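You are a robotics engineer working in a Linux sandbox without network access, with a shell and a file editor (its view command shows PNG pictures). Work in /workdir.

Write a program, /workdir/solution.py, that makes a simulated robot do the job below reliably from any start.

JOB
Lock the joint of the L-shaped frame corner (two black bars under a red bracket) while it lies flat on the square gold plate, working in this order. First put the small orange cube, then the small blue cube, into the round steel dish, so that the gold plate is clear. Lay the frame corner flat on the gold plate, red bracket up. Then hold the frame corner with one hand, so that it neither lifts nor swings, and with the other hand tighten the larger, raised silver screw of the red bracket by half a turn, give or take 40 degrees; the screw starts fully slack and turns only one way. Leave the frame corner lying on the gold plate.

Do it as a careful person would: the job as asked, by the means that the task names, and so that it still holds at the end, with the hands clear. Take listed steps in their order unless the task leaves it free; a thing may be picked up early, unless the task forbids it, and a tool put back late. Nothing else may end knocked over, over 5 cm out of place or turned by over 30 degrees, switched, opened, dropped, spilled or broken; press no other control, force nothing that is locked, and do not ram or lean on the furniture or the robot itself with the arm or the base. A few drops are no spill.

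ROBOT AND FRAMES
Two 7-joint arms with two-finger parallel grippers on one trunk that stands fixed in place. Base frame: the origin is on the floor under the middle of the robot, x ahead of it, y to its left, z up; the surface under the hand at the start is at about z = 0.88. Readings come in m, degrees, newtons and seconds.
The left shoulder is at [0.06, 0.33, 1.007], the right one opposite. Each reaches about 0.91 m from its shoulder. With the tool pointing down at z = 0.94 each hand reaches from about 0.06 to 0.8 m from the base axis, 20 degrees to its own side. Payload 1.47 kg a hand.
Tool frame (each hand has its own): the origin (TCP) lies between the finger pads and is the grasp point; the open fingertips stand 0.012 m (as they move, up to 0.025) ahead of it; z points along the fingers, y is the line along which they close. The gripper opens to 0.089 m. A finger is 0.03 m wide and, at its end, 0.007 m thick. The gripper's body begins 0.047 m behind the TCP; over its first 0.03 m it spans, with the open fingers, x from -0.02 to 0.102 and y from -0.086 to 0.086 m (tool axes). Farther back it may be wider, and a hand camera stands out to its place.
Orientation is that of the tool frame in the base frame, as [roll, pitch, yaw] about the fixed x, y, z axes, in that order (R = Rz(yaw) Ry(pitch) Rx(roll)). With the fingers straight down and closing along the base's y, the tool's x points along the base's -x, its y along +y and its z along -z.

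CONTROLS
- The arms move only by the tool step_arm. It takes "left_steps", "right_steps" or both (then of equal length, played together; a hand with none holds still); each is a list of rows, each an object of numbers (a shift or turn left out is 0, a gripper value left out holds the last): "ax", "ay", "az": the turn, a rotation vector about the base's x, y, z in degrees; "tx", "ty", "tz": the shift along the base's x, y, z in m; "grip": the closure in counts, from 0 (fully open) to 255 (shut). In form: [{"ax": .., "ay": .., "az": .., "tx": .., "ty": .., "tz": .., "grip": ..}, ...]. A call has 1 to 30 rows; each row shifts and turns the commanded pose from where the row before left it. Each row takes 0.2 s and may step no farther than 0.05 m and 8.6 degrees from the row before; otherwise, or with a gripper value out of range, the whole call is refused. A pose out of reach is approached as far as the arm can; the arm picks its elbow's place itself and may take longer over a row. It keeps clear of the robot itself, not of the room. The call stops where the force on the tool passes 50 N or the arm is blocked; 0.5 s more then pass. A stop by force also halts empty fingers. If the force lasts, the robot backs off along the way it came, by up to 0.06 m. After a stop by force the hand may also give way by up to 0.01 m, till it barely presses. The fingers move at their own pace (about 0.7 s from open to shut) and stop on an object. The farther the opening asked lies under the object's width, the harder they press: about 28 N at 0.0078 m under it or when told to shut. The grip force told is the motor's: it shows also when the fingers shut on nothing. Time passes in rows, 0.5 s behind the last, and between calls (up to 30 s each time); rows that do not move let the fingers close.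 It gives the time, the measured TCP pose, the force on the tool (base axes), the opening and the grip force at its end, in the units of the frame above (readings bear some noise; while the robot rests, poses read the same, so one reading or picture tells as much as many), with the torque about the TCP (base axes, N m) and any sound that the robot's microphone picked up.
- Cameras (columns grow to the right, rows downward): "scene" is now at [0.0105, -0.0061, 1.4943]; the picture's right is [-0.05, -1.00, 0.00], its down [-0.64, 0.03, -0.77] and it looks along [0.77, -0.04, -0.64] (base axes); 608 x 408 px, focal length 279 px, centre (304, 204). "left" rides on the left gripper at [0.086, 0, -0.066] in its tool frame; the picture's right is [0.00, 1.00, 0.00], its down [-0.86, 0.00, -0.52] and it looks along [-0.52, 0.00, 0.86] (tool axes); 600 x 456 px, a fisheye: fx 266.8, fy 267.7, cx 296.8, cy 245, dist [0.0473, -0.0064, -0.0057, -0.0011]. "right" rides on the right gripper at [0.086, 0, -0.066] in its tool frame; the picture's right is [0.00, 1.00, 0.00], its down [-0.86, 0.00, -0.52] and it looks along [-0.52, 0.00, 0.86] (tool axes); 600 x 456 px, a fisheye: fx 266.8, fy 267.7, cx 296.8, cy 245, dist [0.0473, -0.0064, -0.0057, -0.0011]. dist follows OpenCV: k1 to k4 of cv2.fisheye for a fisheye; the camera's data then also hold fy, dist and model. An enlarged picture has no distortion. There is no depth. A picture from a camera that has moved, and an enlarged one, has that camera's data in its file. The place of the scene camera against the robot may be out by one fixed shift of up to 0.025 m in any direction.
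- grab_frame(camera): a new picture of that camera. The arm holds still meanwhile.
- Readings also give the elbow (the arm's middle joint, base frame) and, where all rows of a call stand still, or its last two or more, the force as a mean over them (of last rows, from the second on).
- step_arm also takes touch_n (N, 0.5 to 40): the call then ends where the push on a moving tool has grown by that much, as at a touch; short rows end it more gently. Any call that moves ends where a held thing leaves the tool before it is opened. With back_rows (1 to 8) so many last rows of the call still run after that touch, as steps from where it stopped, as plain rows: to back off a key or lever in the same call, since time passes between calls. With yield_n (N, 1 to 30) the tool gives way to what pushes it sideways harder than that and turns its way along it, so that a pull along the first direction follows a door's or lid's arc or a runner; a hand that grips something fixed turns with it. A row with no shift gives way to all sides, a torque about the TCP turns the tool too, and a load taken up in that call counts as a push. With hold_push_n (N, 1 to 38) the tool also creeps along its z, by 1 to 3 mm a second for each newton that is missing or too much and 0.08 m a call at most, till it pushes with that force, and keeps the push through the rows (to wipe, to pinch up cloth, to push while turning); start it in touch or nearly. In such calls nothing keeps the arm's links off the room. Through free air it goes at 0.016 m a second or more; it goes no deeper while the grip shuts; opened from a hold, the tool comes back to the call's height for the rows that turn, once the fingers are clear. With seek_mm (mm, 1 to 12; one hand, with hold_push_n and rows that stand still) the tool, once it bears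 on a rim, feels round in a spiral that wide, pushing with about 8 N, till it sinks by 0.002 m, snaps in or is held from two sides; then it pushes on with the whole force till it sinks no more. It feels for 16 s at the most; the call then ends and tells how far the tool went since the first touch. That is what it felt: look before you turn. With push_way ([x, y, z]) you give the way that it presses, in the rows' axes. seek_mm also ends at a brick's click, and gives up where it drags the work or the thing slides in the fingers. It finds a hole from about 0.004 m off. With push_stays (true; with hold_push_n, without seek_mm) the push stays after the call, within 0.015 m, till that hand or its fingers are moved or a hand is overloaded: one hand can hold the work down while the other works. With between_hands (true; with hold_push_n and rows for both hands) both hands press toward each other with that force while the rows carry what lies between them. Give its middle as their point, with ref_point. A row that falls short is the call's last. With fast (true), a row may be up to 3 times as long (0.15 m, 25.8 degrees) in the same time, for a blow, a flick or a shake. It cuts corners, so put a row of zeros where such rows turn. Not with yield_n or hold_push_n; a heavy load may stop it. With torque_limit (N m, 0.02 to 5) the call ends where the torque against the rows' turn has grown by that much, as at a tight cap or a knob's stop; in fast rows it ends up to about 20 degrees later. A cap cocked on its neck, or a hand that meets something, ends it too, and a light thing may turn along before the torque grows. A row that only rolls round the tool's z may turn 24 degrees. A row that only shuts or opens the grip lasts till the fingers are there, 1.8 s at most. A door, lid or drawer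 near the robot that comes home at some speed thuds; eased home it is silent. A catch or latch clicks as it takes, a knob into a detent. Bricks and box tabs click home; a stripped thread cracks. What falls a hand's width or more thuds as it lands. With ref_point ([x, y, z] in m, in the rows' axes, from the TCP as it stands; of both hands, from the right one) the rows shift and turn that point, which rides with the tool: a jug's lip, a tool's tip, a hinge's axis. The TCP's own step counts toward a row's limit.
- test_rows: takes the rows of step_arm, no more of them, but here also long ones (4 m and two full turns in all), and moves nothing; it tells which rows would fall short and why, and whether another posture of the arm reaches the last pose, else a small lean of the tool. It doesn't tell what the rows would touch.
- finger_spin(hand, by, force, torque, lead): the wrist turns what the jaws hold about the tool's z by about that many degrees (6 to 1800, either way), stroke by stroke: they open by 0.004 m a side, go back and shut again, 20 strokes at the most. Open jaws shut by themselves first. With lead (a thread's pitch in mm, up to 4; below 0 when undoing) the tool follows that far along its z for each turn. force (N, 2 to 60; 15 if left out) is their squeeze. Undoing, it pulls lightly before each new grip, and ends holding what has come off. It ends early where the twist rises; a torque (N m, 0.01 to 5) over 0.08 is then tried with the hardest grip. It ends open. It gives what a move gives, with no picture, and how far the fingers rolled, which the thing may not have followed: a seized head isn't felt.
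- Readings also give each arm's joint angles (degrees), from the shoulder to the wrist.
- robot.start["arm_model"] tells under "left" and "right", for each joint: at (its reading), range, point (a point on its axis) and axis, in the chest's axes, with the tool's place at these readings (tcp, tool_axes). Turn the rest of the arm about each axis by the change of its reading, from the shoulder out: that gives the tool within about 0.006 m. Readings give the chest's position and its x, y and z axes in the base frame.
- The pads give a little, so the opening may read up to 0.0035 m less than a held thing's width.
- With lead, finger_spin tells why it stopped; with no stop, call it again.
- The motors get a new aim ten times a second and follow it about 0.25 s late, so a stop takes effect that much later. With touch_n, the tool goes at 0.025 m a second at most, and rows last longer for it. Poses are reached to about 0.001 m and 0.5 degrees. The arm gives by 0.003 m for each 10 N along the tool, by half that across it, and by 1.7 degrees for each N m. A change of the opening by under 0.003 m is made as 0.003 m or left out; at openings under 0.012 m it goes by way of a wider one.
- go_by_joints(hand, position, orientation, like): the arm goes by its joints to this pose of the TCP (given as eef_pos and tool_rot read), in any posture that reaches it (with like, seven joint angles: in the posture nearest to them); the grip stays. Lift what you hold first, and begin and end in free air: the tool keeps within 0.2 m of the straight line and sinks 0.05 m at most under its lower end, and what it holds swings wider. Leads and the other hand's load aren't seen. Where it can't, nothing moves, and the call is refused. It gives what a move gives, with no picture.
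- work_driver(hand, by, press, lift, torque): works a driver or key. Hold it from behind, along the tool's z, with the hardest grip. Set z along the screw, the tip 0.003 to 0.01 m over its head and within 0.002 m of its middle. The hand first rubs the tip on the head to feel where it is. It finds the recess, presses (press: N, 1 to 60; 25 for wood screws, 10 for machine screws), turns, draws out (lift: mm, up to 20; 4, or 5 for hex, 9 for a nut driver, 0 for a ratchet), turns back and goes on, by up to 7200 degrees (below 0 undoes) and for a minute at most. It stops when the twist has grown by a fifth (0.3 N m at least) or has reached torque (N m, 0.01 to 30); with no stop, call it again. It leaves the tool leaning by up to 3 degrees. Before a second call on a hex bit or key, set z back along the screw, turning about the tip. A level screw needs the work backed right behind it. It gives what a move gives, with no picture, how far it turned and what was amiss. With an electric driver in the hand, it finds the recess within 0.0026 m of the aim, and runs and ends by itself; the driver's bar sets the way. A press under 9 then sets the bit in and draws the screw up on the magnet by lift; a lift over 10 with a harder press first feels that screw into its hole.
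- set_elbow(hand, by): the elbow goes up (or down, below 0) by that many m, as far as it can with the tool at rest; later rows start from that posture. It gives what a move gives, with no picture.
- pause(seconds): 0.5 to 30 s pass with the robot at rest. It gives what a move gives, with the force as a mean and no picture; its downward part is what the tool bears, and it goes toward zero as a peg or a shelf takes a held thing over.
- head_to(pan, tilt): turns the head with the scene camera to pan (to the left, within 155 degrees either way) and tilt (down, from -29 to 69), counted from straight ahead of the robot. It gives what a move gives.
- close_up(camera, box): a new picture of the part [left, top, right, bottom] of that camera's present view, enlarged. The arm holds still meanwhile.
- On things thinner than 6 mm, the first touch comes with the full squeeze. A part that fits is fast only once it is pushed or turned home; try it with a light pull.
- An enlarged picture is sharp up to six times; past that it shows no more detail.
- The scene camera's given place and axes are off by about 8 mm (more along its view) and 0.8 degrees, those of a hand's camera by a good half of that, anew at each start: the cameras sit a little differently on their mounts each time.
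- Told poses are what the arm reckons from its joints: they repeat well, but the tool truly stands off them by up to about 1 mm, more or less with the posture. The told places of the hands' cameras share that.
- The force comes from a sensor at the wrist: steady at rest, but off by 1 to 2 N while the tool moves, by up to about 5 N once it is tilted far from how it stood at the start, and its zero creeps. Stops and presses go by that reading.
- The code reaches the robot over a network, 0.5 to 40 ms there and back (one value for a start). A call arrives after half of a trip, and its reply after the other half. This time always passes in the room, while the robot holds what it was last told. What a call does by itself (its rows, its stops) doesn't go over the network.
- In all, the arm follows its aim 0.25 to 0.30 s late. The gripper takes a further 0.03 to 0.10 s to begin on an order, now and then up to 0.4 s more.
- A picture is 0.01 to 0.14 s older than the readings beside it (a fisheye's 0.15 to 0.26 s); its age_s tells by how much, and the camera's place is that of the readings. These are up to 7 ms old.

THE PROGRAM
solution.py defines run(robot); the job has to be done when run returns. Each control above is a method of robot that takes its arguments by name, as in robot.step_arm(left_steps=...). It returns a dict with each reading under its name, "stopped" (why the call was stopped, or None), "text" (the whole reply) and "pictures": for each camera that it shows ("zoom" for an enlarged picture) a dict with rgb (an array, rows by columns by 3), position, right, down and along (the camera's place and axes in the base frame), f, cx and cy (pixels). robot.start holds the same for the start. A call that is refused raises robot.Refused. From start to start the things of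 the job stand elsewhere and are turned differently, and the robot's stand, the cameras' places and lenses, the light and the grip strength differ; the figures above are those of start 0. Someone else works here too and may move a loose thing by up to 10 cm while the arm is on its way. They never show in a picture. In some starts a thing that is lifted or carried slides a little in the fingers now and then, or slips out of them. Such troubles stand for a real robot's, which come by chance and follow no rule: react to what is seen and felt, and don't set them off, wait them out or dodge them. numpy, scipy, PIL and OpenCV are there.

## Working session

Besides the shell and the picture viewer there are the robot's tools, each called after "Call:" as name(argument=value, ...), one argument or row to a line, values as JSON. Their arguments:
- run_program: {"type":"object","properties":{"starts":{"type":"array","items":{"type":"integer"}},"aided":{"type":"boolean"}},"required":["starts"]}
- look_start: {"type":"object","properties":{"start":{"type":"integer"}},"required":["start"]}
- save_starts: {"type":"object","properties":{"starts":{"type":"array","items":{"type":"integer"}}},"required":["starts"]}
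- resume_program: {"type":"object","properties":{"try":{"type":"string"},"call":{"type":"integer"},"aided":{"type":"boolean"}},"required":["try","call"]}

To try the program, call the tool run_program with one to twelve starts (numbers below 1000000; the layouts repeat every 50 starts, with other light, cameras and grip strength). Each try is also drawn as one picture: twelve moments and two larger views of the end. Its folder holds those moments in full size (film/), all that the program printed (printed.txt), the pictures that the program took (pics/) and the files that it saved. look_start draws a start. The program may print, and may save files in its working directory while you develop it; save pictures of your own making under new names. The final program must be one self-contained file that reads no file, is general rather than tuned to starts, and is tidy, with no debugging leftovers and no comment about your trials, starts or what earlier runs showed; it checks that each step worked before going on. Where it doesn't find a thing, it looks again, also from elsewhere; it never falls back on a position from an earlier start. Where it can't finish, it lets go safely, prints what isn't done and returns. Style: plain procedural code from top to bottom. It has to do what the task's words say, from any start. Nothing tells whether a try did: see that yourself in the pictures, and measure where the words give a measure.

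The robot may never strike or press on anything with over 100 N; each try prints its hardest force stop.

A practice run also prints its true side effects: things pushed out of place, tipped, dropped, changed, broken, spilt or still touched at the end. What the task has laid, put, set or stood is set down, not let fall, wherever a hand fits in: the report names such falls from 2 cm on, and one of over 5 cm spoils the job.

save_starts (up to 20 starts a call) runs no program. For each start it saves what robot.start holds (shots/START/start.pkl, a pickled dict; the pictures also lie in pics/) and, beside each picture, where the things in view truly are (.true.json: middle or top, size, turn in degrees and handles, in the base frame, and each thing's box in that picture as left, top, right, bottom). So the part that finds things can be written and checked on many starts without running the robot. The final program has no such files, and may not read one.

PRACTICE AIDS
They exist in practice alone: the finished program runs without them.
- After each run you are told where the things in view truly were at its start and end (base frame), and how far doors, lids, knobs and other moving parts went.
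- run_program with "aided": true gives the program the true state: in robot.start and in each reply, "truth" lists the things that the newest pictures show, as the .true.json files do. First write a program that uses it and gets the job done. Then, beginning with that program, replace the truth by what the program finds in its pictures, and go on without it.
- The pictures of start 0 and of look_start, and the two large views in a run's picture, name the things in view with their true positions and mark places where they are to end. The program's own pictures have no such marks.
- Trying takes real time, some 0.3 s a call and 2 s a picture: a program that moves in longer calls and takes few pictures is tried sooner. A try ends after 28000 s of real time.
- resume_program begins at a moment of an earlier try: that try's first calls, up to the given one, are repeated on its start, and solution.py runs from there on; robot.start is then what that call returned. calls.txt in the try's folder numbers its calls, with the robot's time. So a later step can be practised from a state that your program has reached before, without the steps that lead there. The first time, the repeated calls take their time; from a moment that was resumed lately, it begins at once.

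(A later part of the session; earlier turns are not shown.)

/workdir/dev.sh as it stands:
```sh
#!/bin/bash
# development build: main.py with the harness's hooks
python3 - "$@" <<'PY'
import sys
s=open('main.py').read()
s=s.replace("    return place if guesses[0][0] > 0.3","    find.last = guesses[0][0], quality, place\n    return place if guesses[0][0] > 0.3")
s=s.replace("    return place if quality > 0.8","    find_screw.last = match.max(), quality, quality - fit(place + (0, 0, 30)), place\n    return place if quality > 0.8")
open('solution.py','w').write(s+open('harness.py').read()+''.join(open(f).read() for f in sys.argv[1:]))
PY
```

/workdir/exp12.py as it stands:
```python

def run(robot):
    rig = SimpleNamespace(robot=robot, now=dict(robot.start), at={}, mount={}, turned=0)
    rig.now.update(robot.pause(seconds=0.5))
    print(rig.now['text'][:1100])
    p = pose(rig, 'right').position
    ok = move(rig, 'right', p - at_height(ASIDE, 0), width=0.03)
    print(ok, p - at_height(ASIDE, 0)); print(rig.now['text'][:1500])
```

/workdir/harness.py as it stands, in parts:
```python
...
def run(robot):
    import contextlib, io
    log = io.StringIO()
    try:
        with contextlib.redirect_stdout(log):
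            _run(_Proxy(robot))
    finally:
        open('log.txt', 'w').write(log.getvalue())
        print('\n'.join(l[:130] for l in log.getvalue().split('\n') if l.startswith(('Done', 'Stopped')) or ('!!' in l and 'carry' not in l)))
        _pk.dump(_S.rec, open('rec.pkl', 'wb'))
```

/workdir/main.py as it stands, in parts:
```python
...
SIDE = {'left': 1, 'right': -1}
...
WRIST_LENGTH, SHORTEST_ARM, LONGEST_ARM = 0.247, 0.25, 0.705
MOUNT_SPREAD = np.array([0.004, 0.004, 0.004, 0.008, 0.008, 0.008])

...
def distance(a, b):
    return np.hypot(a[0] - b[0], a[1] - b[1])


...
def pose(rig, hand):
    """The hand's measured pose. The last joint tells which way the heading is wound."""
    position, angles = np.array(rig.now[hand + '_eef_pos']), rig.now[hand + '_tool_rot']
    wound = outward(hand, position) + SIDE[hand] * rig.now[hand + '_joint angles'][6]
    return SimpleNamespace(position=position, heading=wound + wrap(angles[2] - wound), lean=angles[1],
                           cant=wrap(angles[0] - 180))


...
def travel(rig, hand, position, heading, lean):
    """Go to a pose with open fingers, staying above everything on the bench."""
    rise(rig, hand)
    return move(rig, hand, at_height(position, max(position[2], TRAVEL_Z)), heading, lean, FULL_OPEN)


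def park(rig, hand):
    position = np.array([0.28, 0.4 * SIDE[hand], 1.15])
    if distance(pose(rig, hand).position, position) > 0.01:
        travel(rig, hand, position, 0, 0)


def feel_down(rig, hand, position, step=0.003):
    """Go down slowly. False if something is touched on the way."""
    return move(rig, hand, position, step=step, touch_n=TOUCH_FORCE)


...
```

Call:
run_program(
  starts=[45,41,44],
  aided=true,
)

```text
start 45: the program ran to its end; ended at 303 s after 181 calls; force stops 0; side effects: none; picture: runs/069_start45/film.png
truly, at the start (base frame, m): orange test cube middle [0.52, 0.02, 0.891], turned -90.0 degrees; steel parts dish middle [0.703, 0.038, 0.901], turned -176.0 degrees; blue test cube middle [0.48, 0.08, 0.891], turned -90.0 degrees; frame corner middle [0.431, -0.217, 0.889], turned -121.0 degrees; gold build plate top [0.5, 0.05, 0.881], turned -90.0 degrees; frame corner screw middle [0.415, -0.182, 0.902], turned to 0.0 degrees (shut 0.0, open 1440.0); gold build plate middle [0.5, 0.05, 0.881], turned -90.0 degrees; spares case latch middle [0.656, -0.28, 0.965], slid to 0.0 (shut 0.0, open 0.026)
truly, at the end (base frame, m): orange test cube middle [0.727, 0.025, 0.904], turned -115.0 degrees; steel parts dish middle [0.703, 0.038, 0.901], turned -176.0 degrees; blue test cube middle [0.68, 0.046, 0.904], turned -115.0 degrees; frame corner middle [0.501, 0.046, 0.891], turned -180.0 degrees; gold build plate top [0.5, 0.05, 0.881], turned -90.0 degrees; frame corner screw middle [0.523, 0.077, 0.903], turned to 0.0 degrees (shut 0.0, open 1440.0); spares case latch middle [0.656, -0.28, 0.965], slid to 0.0 (shut 0.0, open 0.026); glass wash jar middle [0.64, 0.47, 0.925], turned -90.0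 degrees
truly, parts that move: frame corner screw turns from 0 (shut) to 1440 (open) degrees: 0 at the start, 0 to 0 on the way, 0 at the end; spares case latch slides from 0 (shut) to 26 (open) mm: 0 at the start, 0 to 0 on the way, 0 at the end; spares case lid turns from 0 (shut) to 96 (open) degrees: -0 at the start, -0 to -0 on the way, -0 at the end; filament dryer dial turns from 0 (shut) to 180 (open) degrees: 0 at the start, 0 to 0 on the way, 0 at the end
81 !! STOP stopped in row 1 (left hand): the held thing left the tool; the commanded pose is now the measured one
171 !! right hand out of reach, approached as far as the arm can: row 5 (row 5: joint 1 at its end (1 is at the shoulder); short b
Stopped: not reached. Not done: half a turn of the screw; last check

start 41: the program ran to its end; ended at 301 s after 169 calls; force stops 0; side effects: none; picture: runs/069_start41/film.png
truly, at the start (base frame, m): orange test cube middle [0.47, 0.07, 0.891], turned -90.0 degrees; steel parts dish middle [0.615, 0.015, 0.901], turned 96.0 degrees; blue test cube middle [0.43, 0.13, 0.891], turned -90.0 degrees; frame corner middle [0.326, -0.079, 0.889], turned -54.0 degrees; gold build plate top [0.45, 0.1, 0.881], turned -90.0 degrees; frame corner screw middle [0.288, -0.079, 0.902], turned to 0.0 degrees (shut 0.0, open 1440.0); spares case latch middle [0.606, -0.23, 0.965], slid to 0.0 (shut 0.0, open 0.026); gold build plate middle [0.45, 0.1, 0.881], turned -90.0 degrees; spares case lid middle [0.666, -0.273, 0.977], turned to -0.0 degrees (shut 0.0, open 96.0); spares case middle [0.664, -0.271, 0.924], turned -125.0 degrees
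truly, at the end (base frame, m): orange test cube middle [0.636, 0.002, 0.904], turned -120.0 degrees; steel parts dish middle [0.615, 0.015, 0.901], turned 96.0 degrees; blue test cube middle [0.594, 0.026, 0.904], turned -120.0 degrees; frame corner middle [0.45, 0.101, 0.891], turned -180.0 degrees; gold build plate top [0.45, 0.1, 0.881], turned -90.0 degrees; frame corner screw middle [0.472, 0.132, 0.903], turned to 0.0 degrees (shut 0.0, open 1440.0); glass wash jar middle [0.59, 0.52, 0.925], turned -90.0 degrees; spares case latch middle [0.606, -0.23, 0.965], slid to 0.0 (shut 0.0, open 0.026); gold build plate middle [0.45, 0.1, 0.881], turned -90.0 degrees; spares case lid middle [0.666, -0.273, 0.977], turned to -0.0 degrees (shut 0.0, open 96.0)
truly, parts that move: frame corner screw turns from 0 (shut) to 1440 (open) degrees: 0 at the start, 0 to 0 on the way, 0 at the end; spares case latch slides from 0 (shut) to 26 (open) mm: 0 at the start, 0 to 0 on the way, 0 at the end; spares case lid turns from 0 (shut) to 96 (open) degrees: -0 at the start, -0 to -0 on the way, -0 at the end; filament dryer dial turns from 0 (shut) to 180 (open) degrees: 0 at the start, 0 to 0 on the way, 0 at the end
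Stopped: reached. Not done: half a turn of the screw; last check

start 44: the program ran to its end; ended at 267 s after 152 calls; force stops 0; side effects: none; picture: runs/069_start44/film.png
truly, at the start (base frame, m): orange test cube middle [0.47, 0.02, 0.891], turned -90.0 degrees; steel parts dish middle [0.644, -0.012, 0.901], turned -80.0 degrees; blue test cube middle [0.43, 0.08, 0.891], turned -90.0 degrees; frame corner middle [0.342, -0.19, 0.889], turned -84.0 degrees; gold build plate top [0.45, 0.05, 0.881], turned -90.0 degrees; frame corner screw middle [0.309, -0.171, 0.902], turned to 0.0 degrees (shut 0.0, open 1440.0); gold build plate middle [0.45, 0.05, 0.881], turned -90.0 degrees; spares case latch middle [0.606, -0.28, 0.965], slid to 0.0 (shut 0.0, open 0.026); spares case lid middle [0.666, -0.323, 0.977], turned to -0.0 degrees (shut 0.0, open 96.0)
truly, at the end (base frame, m): orange test cube middle [0.668, -0.027, 0.904], turned -120.0 degrees; steel parts dish middle [0.644, -0.012, 0.901], turned -80.0 degrees; blue test cube middle [0.624, -0.001, 0.904], turned -121.0 degrees; frame corner middle [0.453, 0.049, 0.891], turned -179.0 degrees; gold build plate top [0.45, 0.05, 0.881], turned -90.0 degrees; frame corner screw middle [0.474, 0.08, 0.903], turned to 0.0 degrees (shut 0.0, open 1440.0); spares case latch middle [0.606, -0.28, 0.965], slid to 0.0 (shut 0.0, open 0.026); glass wash jar middle [0.59, 0.47, 0.925], turned -90.0 degrees; spares case lid middle [0.666, -0.323, 0.977], turned to -0.0 degrees (shut 0.0, open 96.0)
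truly, parts that move: frame corner screw turns from 0 (shut) to 1440 (open) degrees: 0 at the start, 0 to 0 on the way, 0 at the end; spares case latch slides from 0 (shut) to 26 (open) mm: 0 at the start, 0 to 0 on the way, 0 at the end; spares case lid turns from 0 (shut) to 96 (open) degrees: -0 at the start, -0 to -0 on the way, -0 at the end; filament dryer dial turns from 0 (shut) to 180 (open) degrees: 0 at the start, 0 to 0 on the way, 0 at the end
Stopped: reached. Not done: half a turn of the screw; last check
```

```bash
cd /workdir && cp main.py solution.py; grep right runs/068_start45/joints.txt | cut -c1-120; for s in 41 44; do echo; grep right runs/068_start$s/joints.txt | awk '/0.28 -0.4 /||NR>30' | cut -c1-120 | head -16; done
```

```text
grep: runs/068_start45/joints.txt: No such file or directory
grep: runs/068_start41/joints.txt: No such file or directory
grep: runs/068_start44/joints.txt: No such file or directory
```

```bash
cd /workdir && grep right runs/069_start45/joints.txt | cut -d' ' -f1,4- | tr -s ' ' | head -44; for s in 41 44; do echo $s; grep right runs/069_start$s/joints.txt | cut -d' ' -f1,4- | tr -s ' ' | awk '/0.28 -0.4 /{print; p=2; next} p>0{print; p--}'; done; echo left; for s in 45 41 44; do grep left runs/069_start$s/joints.txt | cut -d' ' -f1,4- | tr -s ' ' | grep "0.28 0.4 "; done
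```

```text
3 [ 0.28 -0.4 1.15] [0 0] [ 6 -46 -12 123 -9 102 -4] [-0.11 -0.36 1.25]
22 [ 0.49 -0. 1.04] [ 0 37] [25 13 14 90 -3 78 2] [ 0.16 -0.27 1.28]
25 [ 0.5 -0. 1.1] [ 0 37] [26 16 14 75 -4 89 3] [ 0.17 -0.26 1.27]
28 [0.53 0.02 1. ] [ 0 127] [ 18 23 24 84 -10 76 -85] [ 0.2 -0.26 1.26]
31 [0.52 0.03 1. ] [ 0 -53] [37 21 1 84 0 75 91] [ 0.18 -0.24 1.26]
34 [0.46 0.09 1. ] [ 0 -53] [ 43 21 4 84 -2 75 100] [ 0.17 -0.22 1.26]
37 [ 0.28 -0.4 1.15] [0 0] [ 35 -53 -24 121 -20 108 14] [-0.1 -0.47 1.22]
138 [ 0.41 -0.19 1.04] [ 0 22] [ 51 -22 -24 124 -9 76 8] [ 0.04 -0.39 1.3 ]
141 [ 0.42 -0.2 1. ] [-15 60] [ 57 -34 -38 140 -14 56 -30] [ 0.02 -0.46 1.27]
144 [ 0.39 -0.22 1. ] [-15 60] [ 55 -42 -35 145 -16 59 -28] [-0.01 -0.48 1.26]
145 [ 0.39 -0.22 0.91] [-15 59] [ 55 -34 -42 155 -18 42 -31] [ 0.01 -0.46 1.27]
146 [ 0.39 -0.22 0.91] [-15 59] [ 55 -34 -42 155 -18 42 -31] [ 0.01 -0.46 1.27]
147 [ 0.39 -0.22 0.94] [-15 59] [ 55 -38 -40 152 -18 48 -30] [ 0. -0.47 1.26]
148 [ 0.42 -0.12 0.93] [-15 60] [ 67 -20 -39 143 -8 40 -26] [ 0.07 -0.4 1.3 ]
149 [ 0.45 -0.02 0.93] [-15 59] [ 74 -1 -38 128 8 39 -28] [ 0.1 -0.31 1.3 ]
150 [0.48 0.07 0.94] [-15 60] [ 76 17 -36 108 21 45 -31] [ 0.12 -0.21 1.27]
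151 [0.48 0.08 0.93] [-15 0] [ 92 25 -51 104 11 49 39] [ 0.09 -0.18 1.26]
152 [0.48 0.08 0.93] [-15 0] [ 92 25 -51 104 11 49 39] [ 0.09 -0.18 1.26]
153 [0.48 0.08 0.91] [-15 0] [ 91 26 -50 106 13 46 38] [ 0.1 -0.17 1.25]
154 [0.48 0.08 0.91] [-15 0] [ 91 26 -50 106 13 46 38] [ 0.1 -0.17 1.25]
155 [0.48 0.08 1. ] [-15 0] [ 93 20 -52 98 7 58 41] [ 0.1 -0.2 1.27]
156 [ 0.28 -0.4 1.15] [0 0] [ 70 -68 -30 119 -33 122 39] [-0. -0.58 1.16]
170 [ 0.56 -0.07 1. ] [0 0] [ 155 -37 -107 86 -36 83 50] [ 0.25 -0.36 1.23]
171 [0.53 0.06 1. ] [0 0] [175 -59 -92 71 -59 98 68] [ 0.32 -0.3 1.16]
172 [0.53 0.06 1. ] [0 0] [175 -58 -92 71 -59 98 68] [ 0.31 -0.3 1.16]
173 [ 0.6 -0.06 1. ] [0 0] [161 -58 -91 72 -59 98 55] [ 0.31 -0.36 1.16]
174 [ 0.28 -0.4 1.15] [0 0] [ 87 -76 -28 116 -37 132 53] [ 0.07 -0.6 1.12]
41
3 [ 0.28 -0.4 1.15] [0 0] [ -7 -45 -5 123 -4 101 -12] [-0.11 -0.31 1.25]
22 [0.45 0.05 1.04] [ 0 44] [17 15 33 89 -8 79 6] [ 0.16 -0.27 1.28]
25 [0.45 0.05 1.1 ] [ 0 44] [19 17 33 76 -9 89 6] [ 0.17 -0.26 1.27]
37 [ 0.28 -0.4 1.15] [0 0] [ 22 -49 -19 122 -15 105 5] [-0.11 -0.42 1.24]
98 [ 0.27 -0.08 1.04] [ 0 50] [ 45 -30 4 133 2 77 -2] [-0.01 -0.4 1.29]
101 [ 0.31 -0.08 1. ] [-15 126] [ 64 -27 -24 136 5 68 -86] [ 0.04 -0.42 1.29]
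107 [ 0.28 -0.4 1.15] [0 0] [ 7 -46 -12 123 -9 102 -4] [-0.11 -0.36 1.25]
112 [ 0.27 -0.08 1.04] [ 0 49] [ 30 -31 15 132 8 78 -8] [-0.04 -0.37 1.28]
115 [ 0.3 -0.12 1.04] [ 0 41] [ 26 -34 12 135 6 78 -7] [-0.05 -0.37 1.28]
133 [ 0.28 -0.4 1.15] [0 0] [ 134 47 -166 123 11 103 -34] [-0.05 -0.19 1.25]
147 [ 0.51 -0.02 1. ] [0 0] [ 92 35 -76 92 34 80 12] [ 0.1 -0.15 1.24]
148 [0.47 0.13 1. ] [0 0] [ 86 46 -65 69 40 88 28] [ 0.12 -0.11 1.2 ]
165 [ 0.28 -0.4 1.15] [0 0] [ 133 46 -166 122 11 103 -34] [-0.05 -0.19 1.25]
44
3 [ 0.28 -0.4 1.15] [0 0] [ 9 -46 -13 123 -10 102 -2] [-0.11 -0.37 1.25]
22 [ 0.45 -0. 1.04] [ 0 40] [28 6 13 98 -2 77 1] [ 0.12 -0.28 1.29]
25 [0.44 0.01 1.1 ] [ 0 41] [29 7 14 87 -1 86 1] [ 0.13 -0.28 1.29]
37 [ 0.28 -0.4 1.15] [0 0] [ 36 -53 -24 121 -20 108 15] [-0.09 -0.47 1.22]
98 [ 0.3 -0.17 1.04] [ 0 33] [ 55 -40 -16 138 -10 81 11] [-0.02 -0.46 1.26]
101 [ 0.33 -0.18 1. ] [-15 98] [ 71 -53 -40 146 -20 71 -51] [ 0.02 -0.54 1.22]
116 [ 0.28 -0.4 1.15] [0 0] [ 83 -74 -28 117 -36 129 50] [ 0.05 -0.6 1.13]
130 [ 0.52 -0.07 1. ] [0 0] [145 -47 -87 96 -48 88 62] [ 0.26 -0.41 1.21]
131 [0.48 0.08 1. ] [0 0] [175 -49 -99 80 -48 90 72] [ 0.29 -0.3 1.19]
148 [ 0.28 -0.4 1.15] [0 0] [ 88 -77 -27 116 -37 133 55] [ 0.08 -0.61 1.12]
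left
2 [0.28 0.4 1.15] [0 0] [ 8 -46 -13 122 -10 103 -3] [-0.11 0.37 1.25]
21 [0.28 0.4 1.15] [0 0] [ 35 -53 -24 122 -20 108 14] [-0.1 0.47 1.22]
137 [0.28 0.4 1.15] [0 0] [-50 -48 16 122 12 104 -36] [-0.04 0.18 1.24]
181 [0.28 0.4 1.15] [0 0] [-59 -49 20 122 15 105 -41] [-0.02 0.16 1.24]
2 [0.28 0.4 1.15] [0 0] [ 0 -45 -9 123 -6 102 -8] [-0.11 0.34 1.25]
21 [0.28 0.4 1.15] [0 0] [ 23 -49 -20 122 -15 105 6] [-0.11 0.42 1.24]
97 [0.28 0.4 1.15] [0 0] [-31 -44 7 123 5 102 -25] [-0.08 0.24 1.25]
111 [0.28 0.4 1.15] [0 0] [-30 -44 6 123 5 102 -25] [-0.08 0.24 1.25]
169 [0.28 0.4 1.15] [0 0] [-42 -46 12 122 9 103 -31] [-0.06 0.2 1.25]
2 [0.28 0.4 1.15] [0 0] [ -9 -44 -5 123 -3 102 -13] [-0.1 0.31 1.25]
21 [0.28 0.4 1.15] [0 0] [ 18 -48 -17 122 -13 104 3] [-0.11 0.4 1.24]
97 [0.28 0.4 1.15] [0 0] [-36 -45 9 123 7 102 -28] [-0.08 0.22 1.25]
152 [0.28 0.4 1.15] [0 0] [-44 -46 13 122 10 103 -33] [-0.06 0.2 1.25]
```

```bash
cd /workdir && sed -n 146,176p runs/066_start41/calls.txt | tr '\n' ';'; cat main.py exp12.py > solution.py; sed -i "s/print(rig.now\['text'\]\[:1100\])/print(rig.now['right_eef_pos'], rig.now['right_joint angles'])/; s/print(rig.now\['text'\]\[:1500\])/print([l for l in rig.now['text'].split(chr(10)) if 'right_joint' in l or 'reach' in l])/" solution.py
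```

```text
146 244.8 s step_arm;147 245.9 s step_arm;148 246.7 s step_arm;149 250.1 s step_arm;150 251.6 s step_arm;151 252.5 s step_arm;152 253.9 s step_arm;153 257.6 s step_arm;154 258.5 s step_arm;155 260.1 s step_arm;156 261.8 s step_arm;157 262.9 s pause;158 262.9 s grab_frame;159 267.9 s step_arm;160 268.9 s pause;161 269.0 s grab_frame;162 274.2 s step_arm;163 275.3 s pause;164 275.3 s grab_frame;165 277.4 s step_arm;166 283.9 s step_arm;167 285.1 s step_arm;168 285.8 s step_arm;169 289.1 s step_arm;170 290.6 s step_arm;171 291.6 s step_arm;172 292.9 s step_arm;173 296.5 s step_arm;174 297.4 s step_arm;175 299.0 s step_arm;176 300.8 s step_arm;
```

Call:
resume_program(
  try="066_start41",
  call=149,
)

```text
start 41: the program ran to its end; ended at 253 s after 2 calls; force stops 0; side effects: frame corner is still touched; picture: runs/070_start41/film.png
truly, at the start (base frame, m): orange test cube middle [0.47, 0.07, 0.891], turned -90.0 degrees; steel parts dish middle [0.615, 0.015, 0.901], turned 96.0 degrees; blue test cube middle [0.43, 0.13, 0.891], turned -90.0 degrees; frame corner middle [0.326, -0.079, 0.889], turned -54.0 degrees; gold build plate top [0.45, 0.1, 0.881], turned -90.0 degrees; frame corner screw middle [0.288, -0.079, 0.902], turned to 0.0 degrees (shut 0.0, open 1440.0); spares case latch middle [0.606, -0.23, 0.965], slid to 0.0 (shut 0.0, open 0.026); gold build plate middle [0.45, 0.1, 0.881], turned -90.0 degrees; spares case lid middle [0.666, -0.273, 0.977], turned to -0.0 degrees (shut 0.0, open 96.0); spares case middle [0.664, -0.271, 0.924], turned -125.0 degrees
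truly, at the end (base frame, m): orange test cube middle [0.637, 0.002, 0.904], turned -120.0 degrees; steel parts dish middle [0.615, 0.015, 0.901], turned 96.0 degrees; blue test cube middle [0.594, 0.026, 0.904], turned -120.0 degrees; frame corner middle [0.45, 0.101, 0.891], turned 179.0 degrees; gold build plate top [0.45, 0.1, 0.881], turned -90.0 degrees; frame corner screw middle [0.473, 0.132, 0.903], turned to 0.0 degrees (shut 0.0, open 1440.0); gold build plate middle [0.45, 0.1, 0.881], turned -90.0 degrees; white test cube middle [0.788, 0.04, 0.89], turned -65.0 degrees; spares case latch middle [0.606, -0.23, 0.965], slid to 0.0 (shut 0.0, open 0.026); spares case lid middle [0.666, -0.273, 0.977], turned to -0.0 degrees (shut 0.0, open 96.0); filament dryer cord middle [0.859, 0.191, 0.891]; spares case middle [0.664, -0.271, 0.924], turned -125.0 degrees; power bank middle [0.832, -0.152, 0.904], turned -90.0 degrees; braided cable middle [0.834, -0.167, 0.931]; glass wash jar middle [0.59, 0.52, 0.925], turned -90.0 degrees; battery charger middle [0.914, 0.04, 0.901], turned -90.0 degrees
truly, parts that move: frame corner screw turns from 0 (shut) to 1440 (open) degrees: 0 at the start, 0 to 0 on the way, 0 at the end; spares case latch slides from 0 (shut) to 26 (open) mm: 0 at the start, 0 to 0 on the way, 0 at the end; spares case lid turns from 0 (shut) to 96 (open) degrees: -0 at the start, -0 to -0 on the way, -0 at the end; filament dryer dial turns from 0 (shut) to 180 (open) degrees: 0 at the start, 0 to 0 on the way, 0 at the end
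[0.5126, -0.0177, 0.9997] [156.2, -41.9, -97.1, 90.7, -41.9, 84.8, 61.5]
False [0.4726 0.1323 0.9997]
['right_joint angles: [175.6, -54.9, -93.2, 76.8, -55.0, 95.0, 73.3]', 'right hand out of reach, approached as far as the arm can: row 4 (row 4: joint 1 at its end (1 is at the shoulder); short by 0.023 m and 0.0 degrees)']
```

```bash
cd /workdir && python3 - <<'EOF'
s = open('main.py').read()
def rep(a, b):
    global s
    assert s.count(a) == 1, a
    s = s.replace(a, b)
rep('''def park(rig, hand):
    position = np.array([0.28, 0.4 * SIDE[hand], 1.15])
    if distance(pose(rig, hand).position, position) > 0.01:
        travel(rig, hand, position, 0, 0)
''', '''def park(rig, hand):
    """Take the hand out of the way, and unwind the arm, whose joints creep toward their ends with each trip."""
    position = [0.28, 0.4 * SIDE[hand], 1.15]
    if distance(pose(rig, hand).position, position) > 0.01:
        travel(rig, hand, np.array(position), 0, 0)
        try:
            rig.now.update(rig.robot.go_by_joints(hand=hand, position=position, orientation=[180, 0, 0], like=AT_EASE))
        except rig.robot.Refused:
            print(f'The {hand} arm keeps its posture.')
''')
rep('''MOUNT_SPREAD =''', '''AT_EASE = [5, -46, -11, 123, -9, 102, -4]  # the joint angles of a parked arm
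MOUNT_SPREAD =''')
open('main.py', 'w').write(s)
h = open('harness.py').read()
h = h.replace("l.startswith(('Done', 'Stopped'))", "l.startswith(('Done', 'Stopped', 'The '))")
open('harness.py', 'w').write(h)
EOF
awk 'length>120' main.py | wc -l
cat > jm.py <<'EOF'
import sys, re, glob, numpy as np
R = np.array([[-175, 175], [-116, 118], [-175, 175], [-3, 181], [-175, 175], [-95, 178], [-175, 175]])
for d in sorted(glob.glob('runs/%s_*' % sys.argv[1])):
    out = []
    L = open(d + '/joints.txt').read().split('\n')[:-1]
    for h in ('left', 'right'):
        q = np.array([[int(v) for v in re.findall(r'\[([^\]]*)\]', l)[2].split()] for l in L if l.split()[2] == h])
        m = np.minimum(q - R[:, 0], R[:, 1] - q)
        out.append('%s margins %s' % (h[0].upper(), m.min(axis=0)))
    log = open(d + '/log.txt').read()
    st = re.findall(r'(\d+) station', log)
    at = [re.findall(r'\[([^\]]*)\]', l)[2] for l in L if st and l.split()[0] == st[0]]
    print(d[5:], *out, 'screw q', ' '.join(at[0].split()) if at else None, 'presses', log.count(' press '), 'strokes', log.count('screw OK') - 4)
EOF
./dev.sh
```

```text
0
```

Call:
run_program(
  starts=[45,41,44,26,315,308],
  aided=true,
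)

```text
start 45: the program ran to its end; ended at 330 s after 216 calls; force stops 0; side effects: none; picture: runs/071_start45/film.png
truly, at the start (base frame, m): orange test cube middle [0.52, 0.02, 0.891], turned -90.0 degrees; steel parts dish middle [0.703, 0.038, 0.901], turned -176.0 degrees; blue test cube middle [0.48, 0.08, 0.891], turned -90.0 degrees; frame corner middle [0.431, -0.217, 0.889], turned -121.0 degrees; gold build plate top [0.5, 0.05, 0.881], turned -90.0 degrees; frame corner screw middle [0.415, -0.182, 0.902], turned to 0.0 degrees (shut 0.0, open 1440.0); gold build plate middle [0.5, 0.05, 0.881], turned -90.0 degrees; spares case latch middle [0.656, -0.28, 0.965], slid to 0.0 (shut 0.0, open 0.026)
truly, at the end (base frame, m): orange test cube middle [0.698, 0.054, 0.904], turned -156.0 degrees; steel parts dish middle [0.703, 0.038, 0.901], turned -176.0 degrees; blue test cube middle [0.732, 0.023, 0.904], turned -115.0 degrees; frame corner middle [0.501, 0.045, 0.891], turned 180.0 degrees; gold build plate top [0.499, 0.05, 0.881], turned -90.0 degrees; frame corner screw middle [0.523, 0.077, 0.903], turned to 190.5 degrees (shut 0.0, open 1440.0); glass wash jar middle [0.64, 0.47, 0.925], turned -90.0 degrees; spares case latch middle [0.656, -0.28, 0.965], slid to 0.0 (shut 0.0, open 0.026)
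truly, parts that move: frame corner screw turns from 0 (shut) to 1440 (open) degrees: 0 at the start, 0 to 190.5 on the way, 190.5 at the end; spares case latch slides from 0 (shut) to 26 (open) mm: 0 at the start, 0 to 0 on the way, 0 at the end; spares case lid turns from 0 (shut) to 96 (open) degrees: -0 at the start, -0 to -0 on the way, -0 at the end; filament dryer dial turns from 0 (shut) to 180 (open) degrees: 0 at the start, 0 to 0 on the way, 0 at the end
60 !! STOP stopped in row 4 (left hand): the held thing left the tool; the commanded pose is now the measured one
The orange cube has slipped.
Done: the screw is tightened by 193 degrees.

start 41: the program ran to its end; ended at 343 s after 217 calls; force stops 0; side effects: none; picture: runs/071_start41/film.png
truly, at the start (base frame, m): orange test cube middle [0.47, 0.07, 0.891], turned -90.0 degrees; steel parts dish middle [0.615, 0.015, 0.901], turned 96.0 degrees; blue test cube middle [0.43, 0.13, 0.891], turned -90.0 degrees; frame corner middle [0.326, -0.079, 0.889], turned -54.0 degrees; gold build plate top [0.45, 0.1, 0.881], turned -90.0 degrees; frame corner screw middle [0.288, -0.079, 0.902], turned to 0.0 degrees (shut 0.0, open 1440.0); spares case latch middle [0.606, -0.23, 0.965], slid to 0.0 (shut 0.0, open 0.026); gold build plate middle [0.45, 0.1, 0.881], turned -90.0 degrees; spares case lid middle [0.666, -0.273, 0.977], turned to -0.0 degrees (shut 0.0, open 96.0); spares case middle [0.664, -0.271, 0.924], turned -125.0 degrees
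truly, at the end (base frame, m): orange test cube middle [0.637, 0.001, 0.904], turned -30.0 degrees; steel parts dish middle [0.615, 0.015, 0.901], turned 96.0 degrees; blue test cube middle [0.595, 0.026, 0.904], turned -120.0 degrees; frame corner middle [0.45, 0.101, 0.891], turned 179.0 degrees; gold build plate top [0.45, 0.101, 0.881], turned -89.0 degrees; frame corner screw middle [0.473, 0.132, 0.903], turned to 194.6 degrees (shut 0.0, open 1440.0); glass wash jar middle [0.59, 0.52, 0.925], turned -90.0 degrees; spares case latch middle [0.606, -0.23, 0.965], slid to 0.0 (shut 0.0, open 0.026); gold build plate middle [0.45, 0.101, 0.881], turned -89.0 degrees; spares case lid middle [0.666, -0.273, 0.977], turned to -0.0 degrees (shut 0.0, open 96.0)
truly, parts that move: frame corner screw turns from 0 (shut) to 1440 (open) degrees: 0 at the start, 0 to 194.6 on the way, 194.6 at the end; spares case latch slides from 0 (shut) to 26 (open) mm: 0 at the start, 0 to 0 on the way, 0 at the end; spares case lid turns from 0 (shut) to 96 (open) degrees: -0 at the start, -0 to -0 on the way, -0 at the end; filament dryer dial turns from 0 (shut) to 180 (open) degrees: 0 at the start, 0 to 0 on the way, 0 at the end
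Done: the screw is tightened by 197 degrees.

start 44: the program ran to its end; ended at 315 s after 203 calls; force stops 0; side effects: none; picture: runs/071_start44/film.png
truly, at the start (base frame, m): orange test cube middle [0.47, 0.02, 0.891], turned -90.0 degrees; steel parts dish middle [0.644, -0.012, 0.901], turned -80.0 degrees; blue test cube middle [0.43, 0.08, 0.891], turned -90.0 degrees; frame corner middle [0.342, -0.19, 0.889], turned -84.0 degrees; gold build plate top [0.45, 0.05, 0.881], turned -90.0 degrees; frame corner screw middle [0.309, -0.171, 0.902], turned to 0.0 degrees (shut 0.0, open 1440.0); gold build plate middle [0.45, 0.05, 0.881], turned -90.0 degrees; spares case latch middle [0.606, -0.28, 0.965], slid to 0.0 (shut 0.0, open 0.026); spares case lid middle [0.666, -0.323, 0.977], turned to -0.0 degrees (shut 0.0, open 96.0)
truly, at the end (base frame, m): orange test cube middle [0.668, -0.027, 0.904], turned -120.0 degrees; steel parts dish middle [0.644, -0.012, 0.901], turned -80.0 degrees; blue test cube middle [0.624, 0.0, 0.904], turned -120.0 degrees; frame corner middle [0.452, 0.048, 0.891], turned -180.0 degrees; gold build plate top [0.45, 0.05, 0.881], turned -90.0 degrees; frame corner screw middle [0.474, 0.079, 0.903], turned to 180.3 degrees (shut 0.0, open 1440.0); spares case latch middle [0.606, -0.28, 0.965], slid to 0.0 (shut 0.0, open 0.026); glass wash jar middle [0.59, 0.47, 0.925], turned -90.0 degrees; spares case lid middle [0.666, -0.323, 0.977], turned to -0.0 degrees (shut 0.0, open 96.0)
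truly, parts that move: frame corner screw turns from 0 (shut) to 1440 (open) degrees: 0 at the start, 0 to 180.3 on the way, 180.3 at the end; spares case latch slides from 0 (shut) to 26 (open) mm: 0 at the start, 0 to 0 on the way, 0 at the end; spares case lid turns from 0 (shut) to 96 (open) degrees: -0 at the start, -0 to -0 on the way, -0 at the end; filament dryer dial turns from 0 (shut) to 180 (open) degrees: 0 at the start, 0 to 0 on the way, 0 at the end
Done: the screw is tightened by 181 degrees.

start 26: the program ran to its end; ended at 365 s after 248 calls; force stops 0; side effects: none; picture: runs/071_start26/film.png
truly, at the start (base frame, m): orange test cube middle [0.52, 0.07, 0.891], turned -90.0 degrees; steel parts dish middle [0.673, -0.017, 0.901], turned 6.0 degrees; blue test cube middle [0.48, 0.13, 0.891], turned -90.0 degrees; frame corner middle [0.443, -0.095, 0.889], turned 70.0 degrees; gold build plate top [0.5, 0.1, 0.881], turned -90.0 degrees; gold build plate middle [0.5, 0.1, 0.881], turned -90.0 degrees; spares case latch middle [0.656, -0.23, 0.965], slid to 0.0 (shut 0.0, open 0.026); spares case lid middle [0.716, -0.273, 0.977], turned to -0.0 degrees (shut 0.0, open 96.0); spares case middle [0.714, -0.271, 0.924], turned -125.0 degrees
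truly, at the end (base frame, m): orange test cube middle [0.695, -0.03, 0.904], turned -120.0 degrees; steel parts dish middle [0.673, -0.017, 0.901], turned 6.0 degrees; blue test cube middle [0.652, -0.006, 0.904], turned -119.0 degrees; frame corner middle [0.502, 0.1, 0.891], turned -180.0 degrees; gold build plate top [0.501, 0.1, 0.881], turned -90.0 degrees; frame corner screw middle [0.523, 0.131, 0.903], turned to 190.5 degrees (shut 0.0, open 1440.0); glass wash jar middle [0.64, 0.52, 0.925], turned -90.0 degrees
truly, parts that move: spares case latch slides from 0 (shut) to 26 (open) mm: 0 at the start, 0 to 0 on the way, 0 at the end; spares case lid turns from 0 (shut) to 96 (open) degrees: -0 at the start, -0 to -0 on the way, -0 at the end; frame corner screw turns from 0 (shut) to 1440 (open) degrees: 0 at the start, 0 to 190.5 on the way, 190.5 at the end; filament dryer dial turns from 0 (shut) to 180 (open) degrees: 0 at the start, 0 to 0 on the way, 0 at the end
The blue cube has slipped.
87 !! STOP stopped in row 24 (left hand): the held thing left the tool; the commanded pose is now the measured one
Done: the screw is tightened by 192 degrees.

start 315: the program ran to its end; ended at 1164 s after 874 calls; force stops 0; side effects: none; picture: runs/071_start315/film.png
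truly, at the start (base frame, m): orange test cube middle [0.47, 0.02, 0.891], turned -90.0 degrees; steel parts dish middle [0.611, 0.067, 0.901], turned 175.0 degrees; blue test cube middle [0.43, 0.08, 0.891], turned -90.0 degrees; frame corner middle [0.308, 0.031, 0.889], turned -91.0 degrees; gold build plate top [0.45, 0.05, 0.881], turned -90.0 degrees; frame corner screw middle [0.277, 0.054, 0.902], turned to -0.0 degrees (shut 0.0, open 1440.0); gold build plate middle [0.45, 0.05, 0.881], turned -90.0 degrees; spares case latch middle [0.606, -0.28, 0.965], slid to 0.0 (shut 0.0, open 0.026); spares case lid middle [0.666, -0.323, 0.977], turned to -0.0 degrees (shut 0.0, open 96.0); spares case middle [0.664, -0.321, 0.924], turned -125.0 degrees
truly, at the end (base frame, m): orange test cube middle [0.634, 0.054, 0.904], turned -116.0 degrees; steel parts dish middle [0.611, 0.067, 0.901], turned 175.0 degrees; blue test cube middle [0.588, 0.076, 0.904], turned -26.0 degrees; frame corner middle [0.439, 0.057, 0.891], turned -177.0 degrees; gold build plate top [0.443, 0.058, 0.881], turned -85.0 degrees; frame corner screw middle [0.46, 0.089, 0.903], turned to 170.5 degrees (shut 0.0, open 1440.0); spares case latch middle [0.606, -0.28, 0.965], slid to 0.0 (shut 0.0, open 0.026); glass wash jar middle [0.59, 0.47, 0.925], turned -90.0 degrees; spares case lid middle [0.666, -0.323, 0.977], turned to -0.0 degrees (shut 0.0, open 96.0)
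truly, parts that move: frame corner screw turns from 0 (shut) to 1440 (open) degrees: -0 at the start, -0 to 170.5 on the way, 170.5 at the end; spares case latch slides from 0 (shut) to 26 (open) mm: 0 at the start, 0 to 0 on the way, 0 at the end; spares case lid turns from 0 (shut) to 96 (open) degrees: -0 at the start, -0 to -0 on the way, -0 at the end; filament dryer dial turns from 0 (shut) to 180 (open) degrees: 0 at the start, 0 to 0 on the way, 0 at the end
85 !! STOP stopped in row 7 (left hand): the held thing left the tool; the commanded pose is now the measured one
The blue cube has slipped.
103 !! draw_off left ['blue cube'] -> None [0.4799, 0.166, 0.9998] h -38 l -25 w 0.034 0.1 F [0.1, 0.3, 0.0] T [-0.04, 0.02, -0.02
144 !! STOP stopped in row 2 (left hand): the held thing left the tool; the commanded pose is now the measured one
The frame corner has slipped.
Done: the screw is tightened by 171 degrees.

start 308: the program ran to its end; ended at 360 s after 236 calls; force stops 0; side effects: none; picture: runs/071_start308/film.png
truly, at the start (base frame, m): orange test cube middle [0.42, 0.02, 0.891], turned -90.0 degrees; steel parts dish middle [0.572, 0.07, 0.901], turned 169.0 degrees; blue test cube middle [0.38, 0.08, 0.891], turned -90.0 degrees; frame corner middle [0.294, -0.251, 0.889], turned 105.0 degrees; gold build plate top [0.4, 0.05, 0.881], turned -90.0 degrees; frame corner screw middle [0.33, -0.264, 0.902], turned to 0.0 degrees (shut 0.0, open 1440.0); spares case latch middle [0.556, -0.28, 0.965], slid to 0.0 (shut 0.0, open 0.026); gold build plate middle [0.4, 0.05, 0.881], turned -90.0 degrees; spares case lid middle [0.616, -0.323, 0.977], turned to -0.0 degrees (shut 0.0, open 96.0); spares case middle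 [0.614, -0.321, 0.924], turned -125.0 degrees
truly, at the end (base frame, m): orange test cube middle [0.594, 0.058, 0.904], turned -117.0 degrees; steel parts dish middle [0.572, 0.07, 0.901], turned 169.0 degrees; blue test cube middle [0.55, 0.08, 0.904], turned -117.0 degrees; frame corner middle [0.4, 0.049, 0.891], turned -179.0 degrees; gold build plate top [0.4, 0.05, 0.881], turned -90.0 degrees; frame corner screw middle [0.421, 0.08, 0.903], turned to 185.6 degrees (shut 0.0, open 1440.0); spares case latch middle [0.556, -0.28, 0.965], slid to 0.0 (shut 0.0, open 0.026); glass wash jar middle [0.54, 0.47, 0.925], turned -90.0 degrees; spares case lid middle [0.616, -0.323, 0.977], turned to -0.0 degrees (shut 0.0, open 96.0); spares case middle [0.614, -0.321, 0.924], turned -125.0 degrees; wire brush middle [0.54, 0.69, 0.9], turned -87.0 degrees
truly, parts that move: frame corner screw turns from 0 (shut) to 1440 (open) degrees: 0 at the start, 0 to 185.6 on the way, 185.6 at the end; spares case latch slides from 0 (shut) to 26 (open) mm: 0 at the start, 0 to 0 on the way, 0 at the end; spares case lid turns from 0 (shut) to 96 (open) degrees: -0 at the start, -0 to -0 on the way, -0 at the end; filament dryer dial turns from 0 (shut) to 180 (open) degrees: 0 at the start, 0 to 0 on the way, 0 at the end
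The fingers did not get hold of the orange cube.
Done: the screw is tightened by 187 degrees.
```

```bash
cd /workdir && cp main.py solution.py && cp main.py main_v6.py && python3 jm.py 071; grep -h "go_b" runs/071_start45/joints.txt | tr -s ' '; grep -c "keeps its posture" runs/071_*/log.txt; grep -B1 go_by runs/071_start45/calls.txt | tr '\n' ';'
```

```text
071_start26 L margins [103  63 113  28 121  70  18] R margins [129  64 144  56 156  71  51] screw q 36 40 14 67 -10 73 50 presses 0 strokes 8
071_start308 L margins [119  65 147  23 126  71  30] R margins [ 76  44  23  26 139  50  58] screw q 27 18 24 102 -8 61 54 presses 4 strokes 5
071_start315 L margins [141  65 134  25 134  71  24] R margins [135  64 149  58 156  71  73] screw q 29 24 18 93 -8 64 50 presses 59 strokes 83
071_start41 L margins [125  65 151  19 128  72  21] R margins [ 95  52 144  32 145  60  72] screw q 34 32 19 81 -11 68 55 presses 4 strokes 5
071_start44 L margins [114  64 121  28 124  71  27] R margins [103  56 147  20 148  64  73] screw q 30 24 18 93 -8 64 50 presses 0 strokes 4
071_start45 L margins [118  63 121  35 118  70  22] R margins [124  63 151  25 155  70  75] screw q 31 32 14 82 -8 68 46 presses 4 strokes 5
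3 go_b left [0.28 0.4 1.15] [0 0] [ 5 -46 -11 123 -8 102 -5] [-0.11 0.35 1.25]
5 go_b right [ 0.28 -0.4 1.15] [0 0] [ 6 -46 -12 123 -9 102 -4] [-0.11 -0.36 1.25]
24 go_b left [0.28 0.4 1.15] [0 0] [ 4 -46 -11 123 -8 102 -5] [-0.11 0.35 1.25]
41 go_b right [ 0.28 -0.4 1.15] [0 0] [ 5 -46 -12 123 -8 102 -5] [-0.11 -0.36 1.25]
101 go_b left [0.28 0.4 1.15] [0 0] [ 5 -46 -11 123 -8 102 -5] [-0.11 0.35 1.25]
121 go_b right [ 0.28 -0.4 1.15] [0 0] [ 4 -46 -11 123 -8 102 -5] [-0.11 -0.35 1.25]
194 go_b right [ 0.28 -0.4 1.15] [0 0] [ 5 -46 -11 122 -9 102 -4] [-0.11 -0.36 1.25]
216 go_b left [0.28 0.4 1.15] [0 0] [ 5 -46 -11 123 -8 102 -5] [-0.11 0.35 1.25]
runs/071_start26/log.txt:0
runs/071_start308/log.txt:0
runs/071_start315/log.txt:0
runs/071_start41/log.txt:0
runs/071_start44/log.txt:0
runs/071_start45/log.txt:0
2 6.8 s step_arm;3 7.6 s go_by_joints;4 13.3 s step_arm;5 14.0 s go_by_joints;--;23 40.9 s step_arm;24 42.9 s go_by_joints;--;40 66.6 s step_arm;41 67.9 s go_by_joints;--;100 153.3 s step_arm;101 155.3 s go_by_joints;--;120 190.5 s step_arm;121 192.6 s go_by_joints;--;193 303.1 s step_arm;194 303.9 s go_by_joints;--;215 328.1 s step_arm;216 330.2 s go_by_joints;
```

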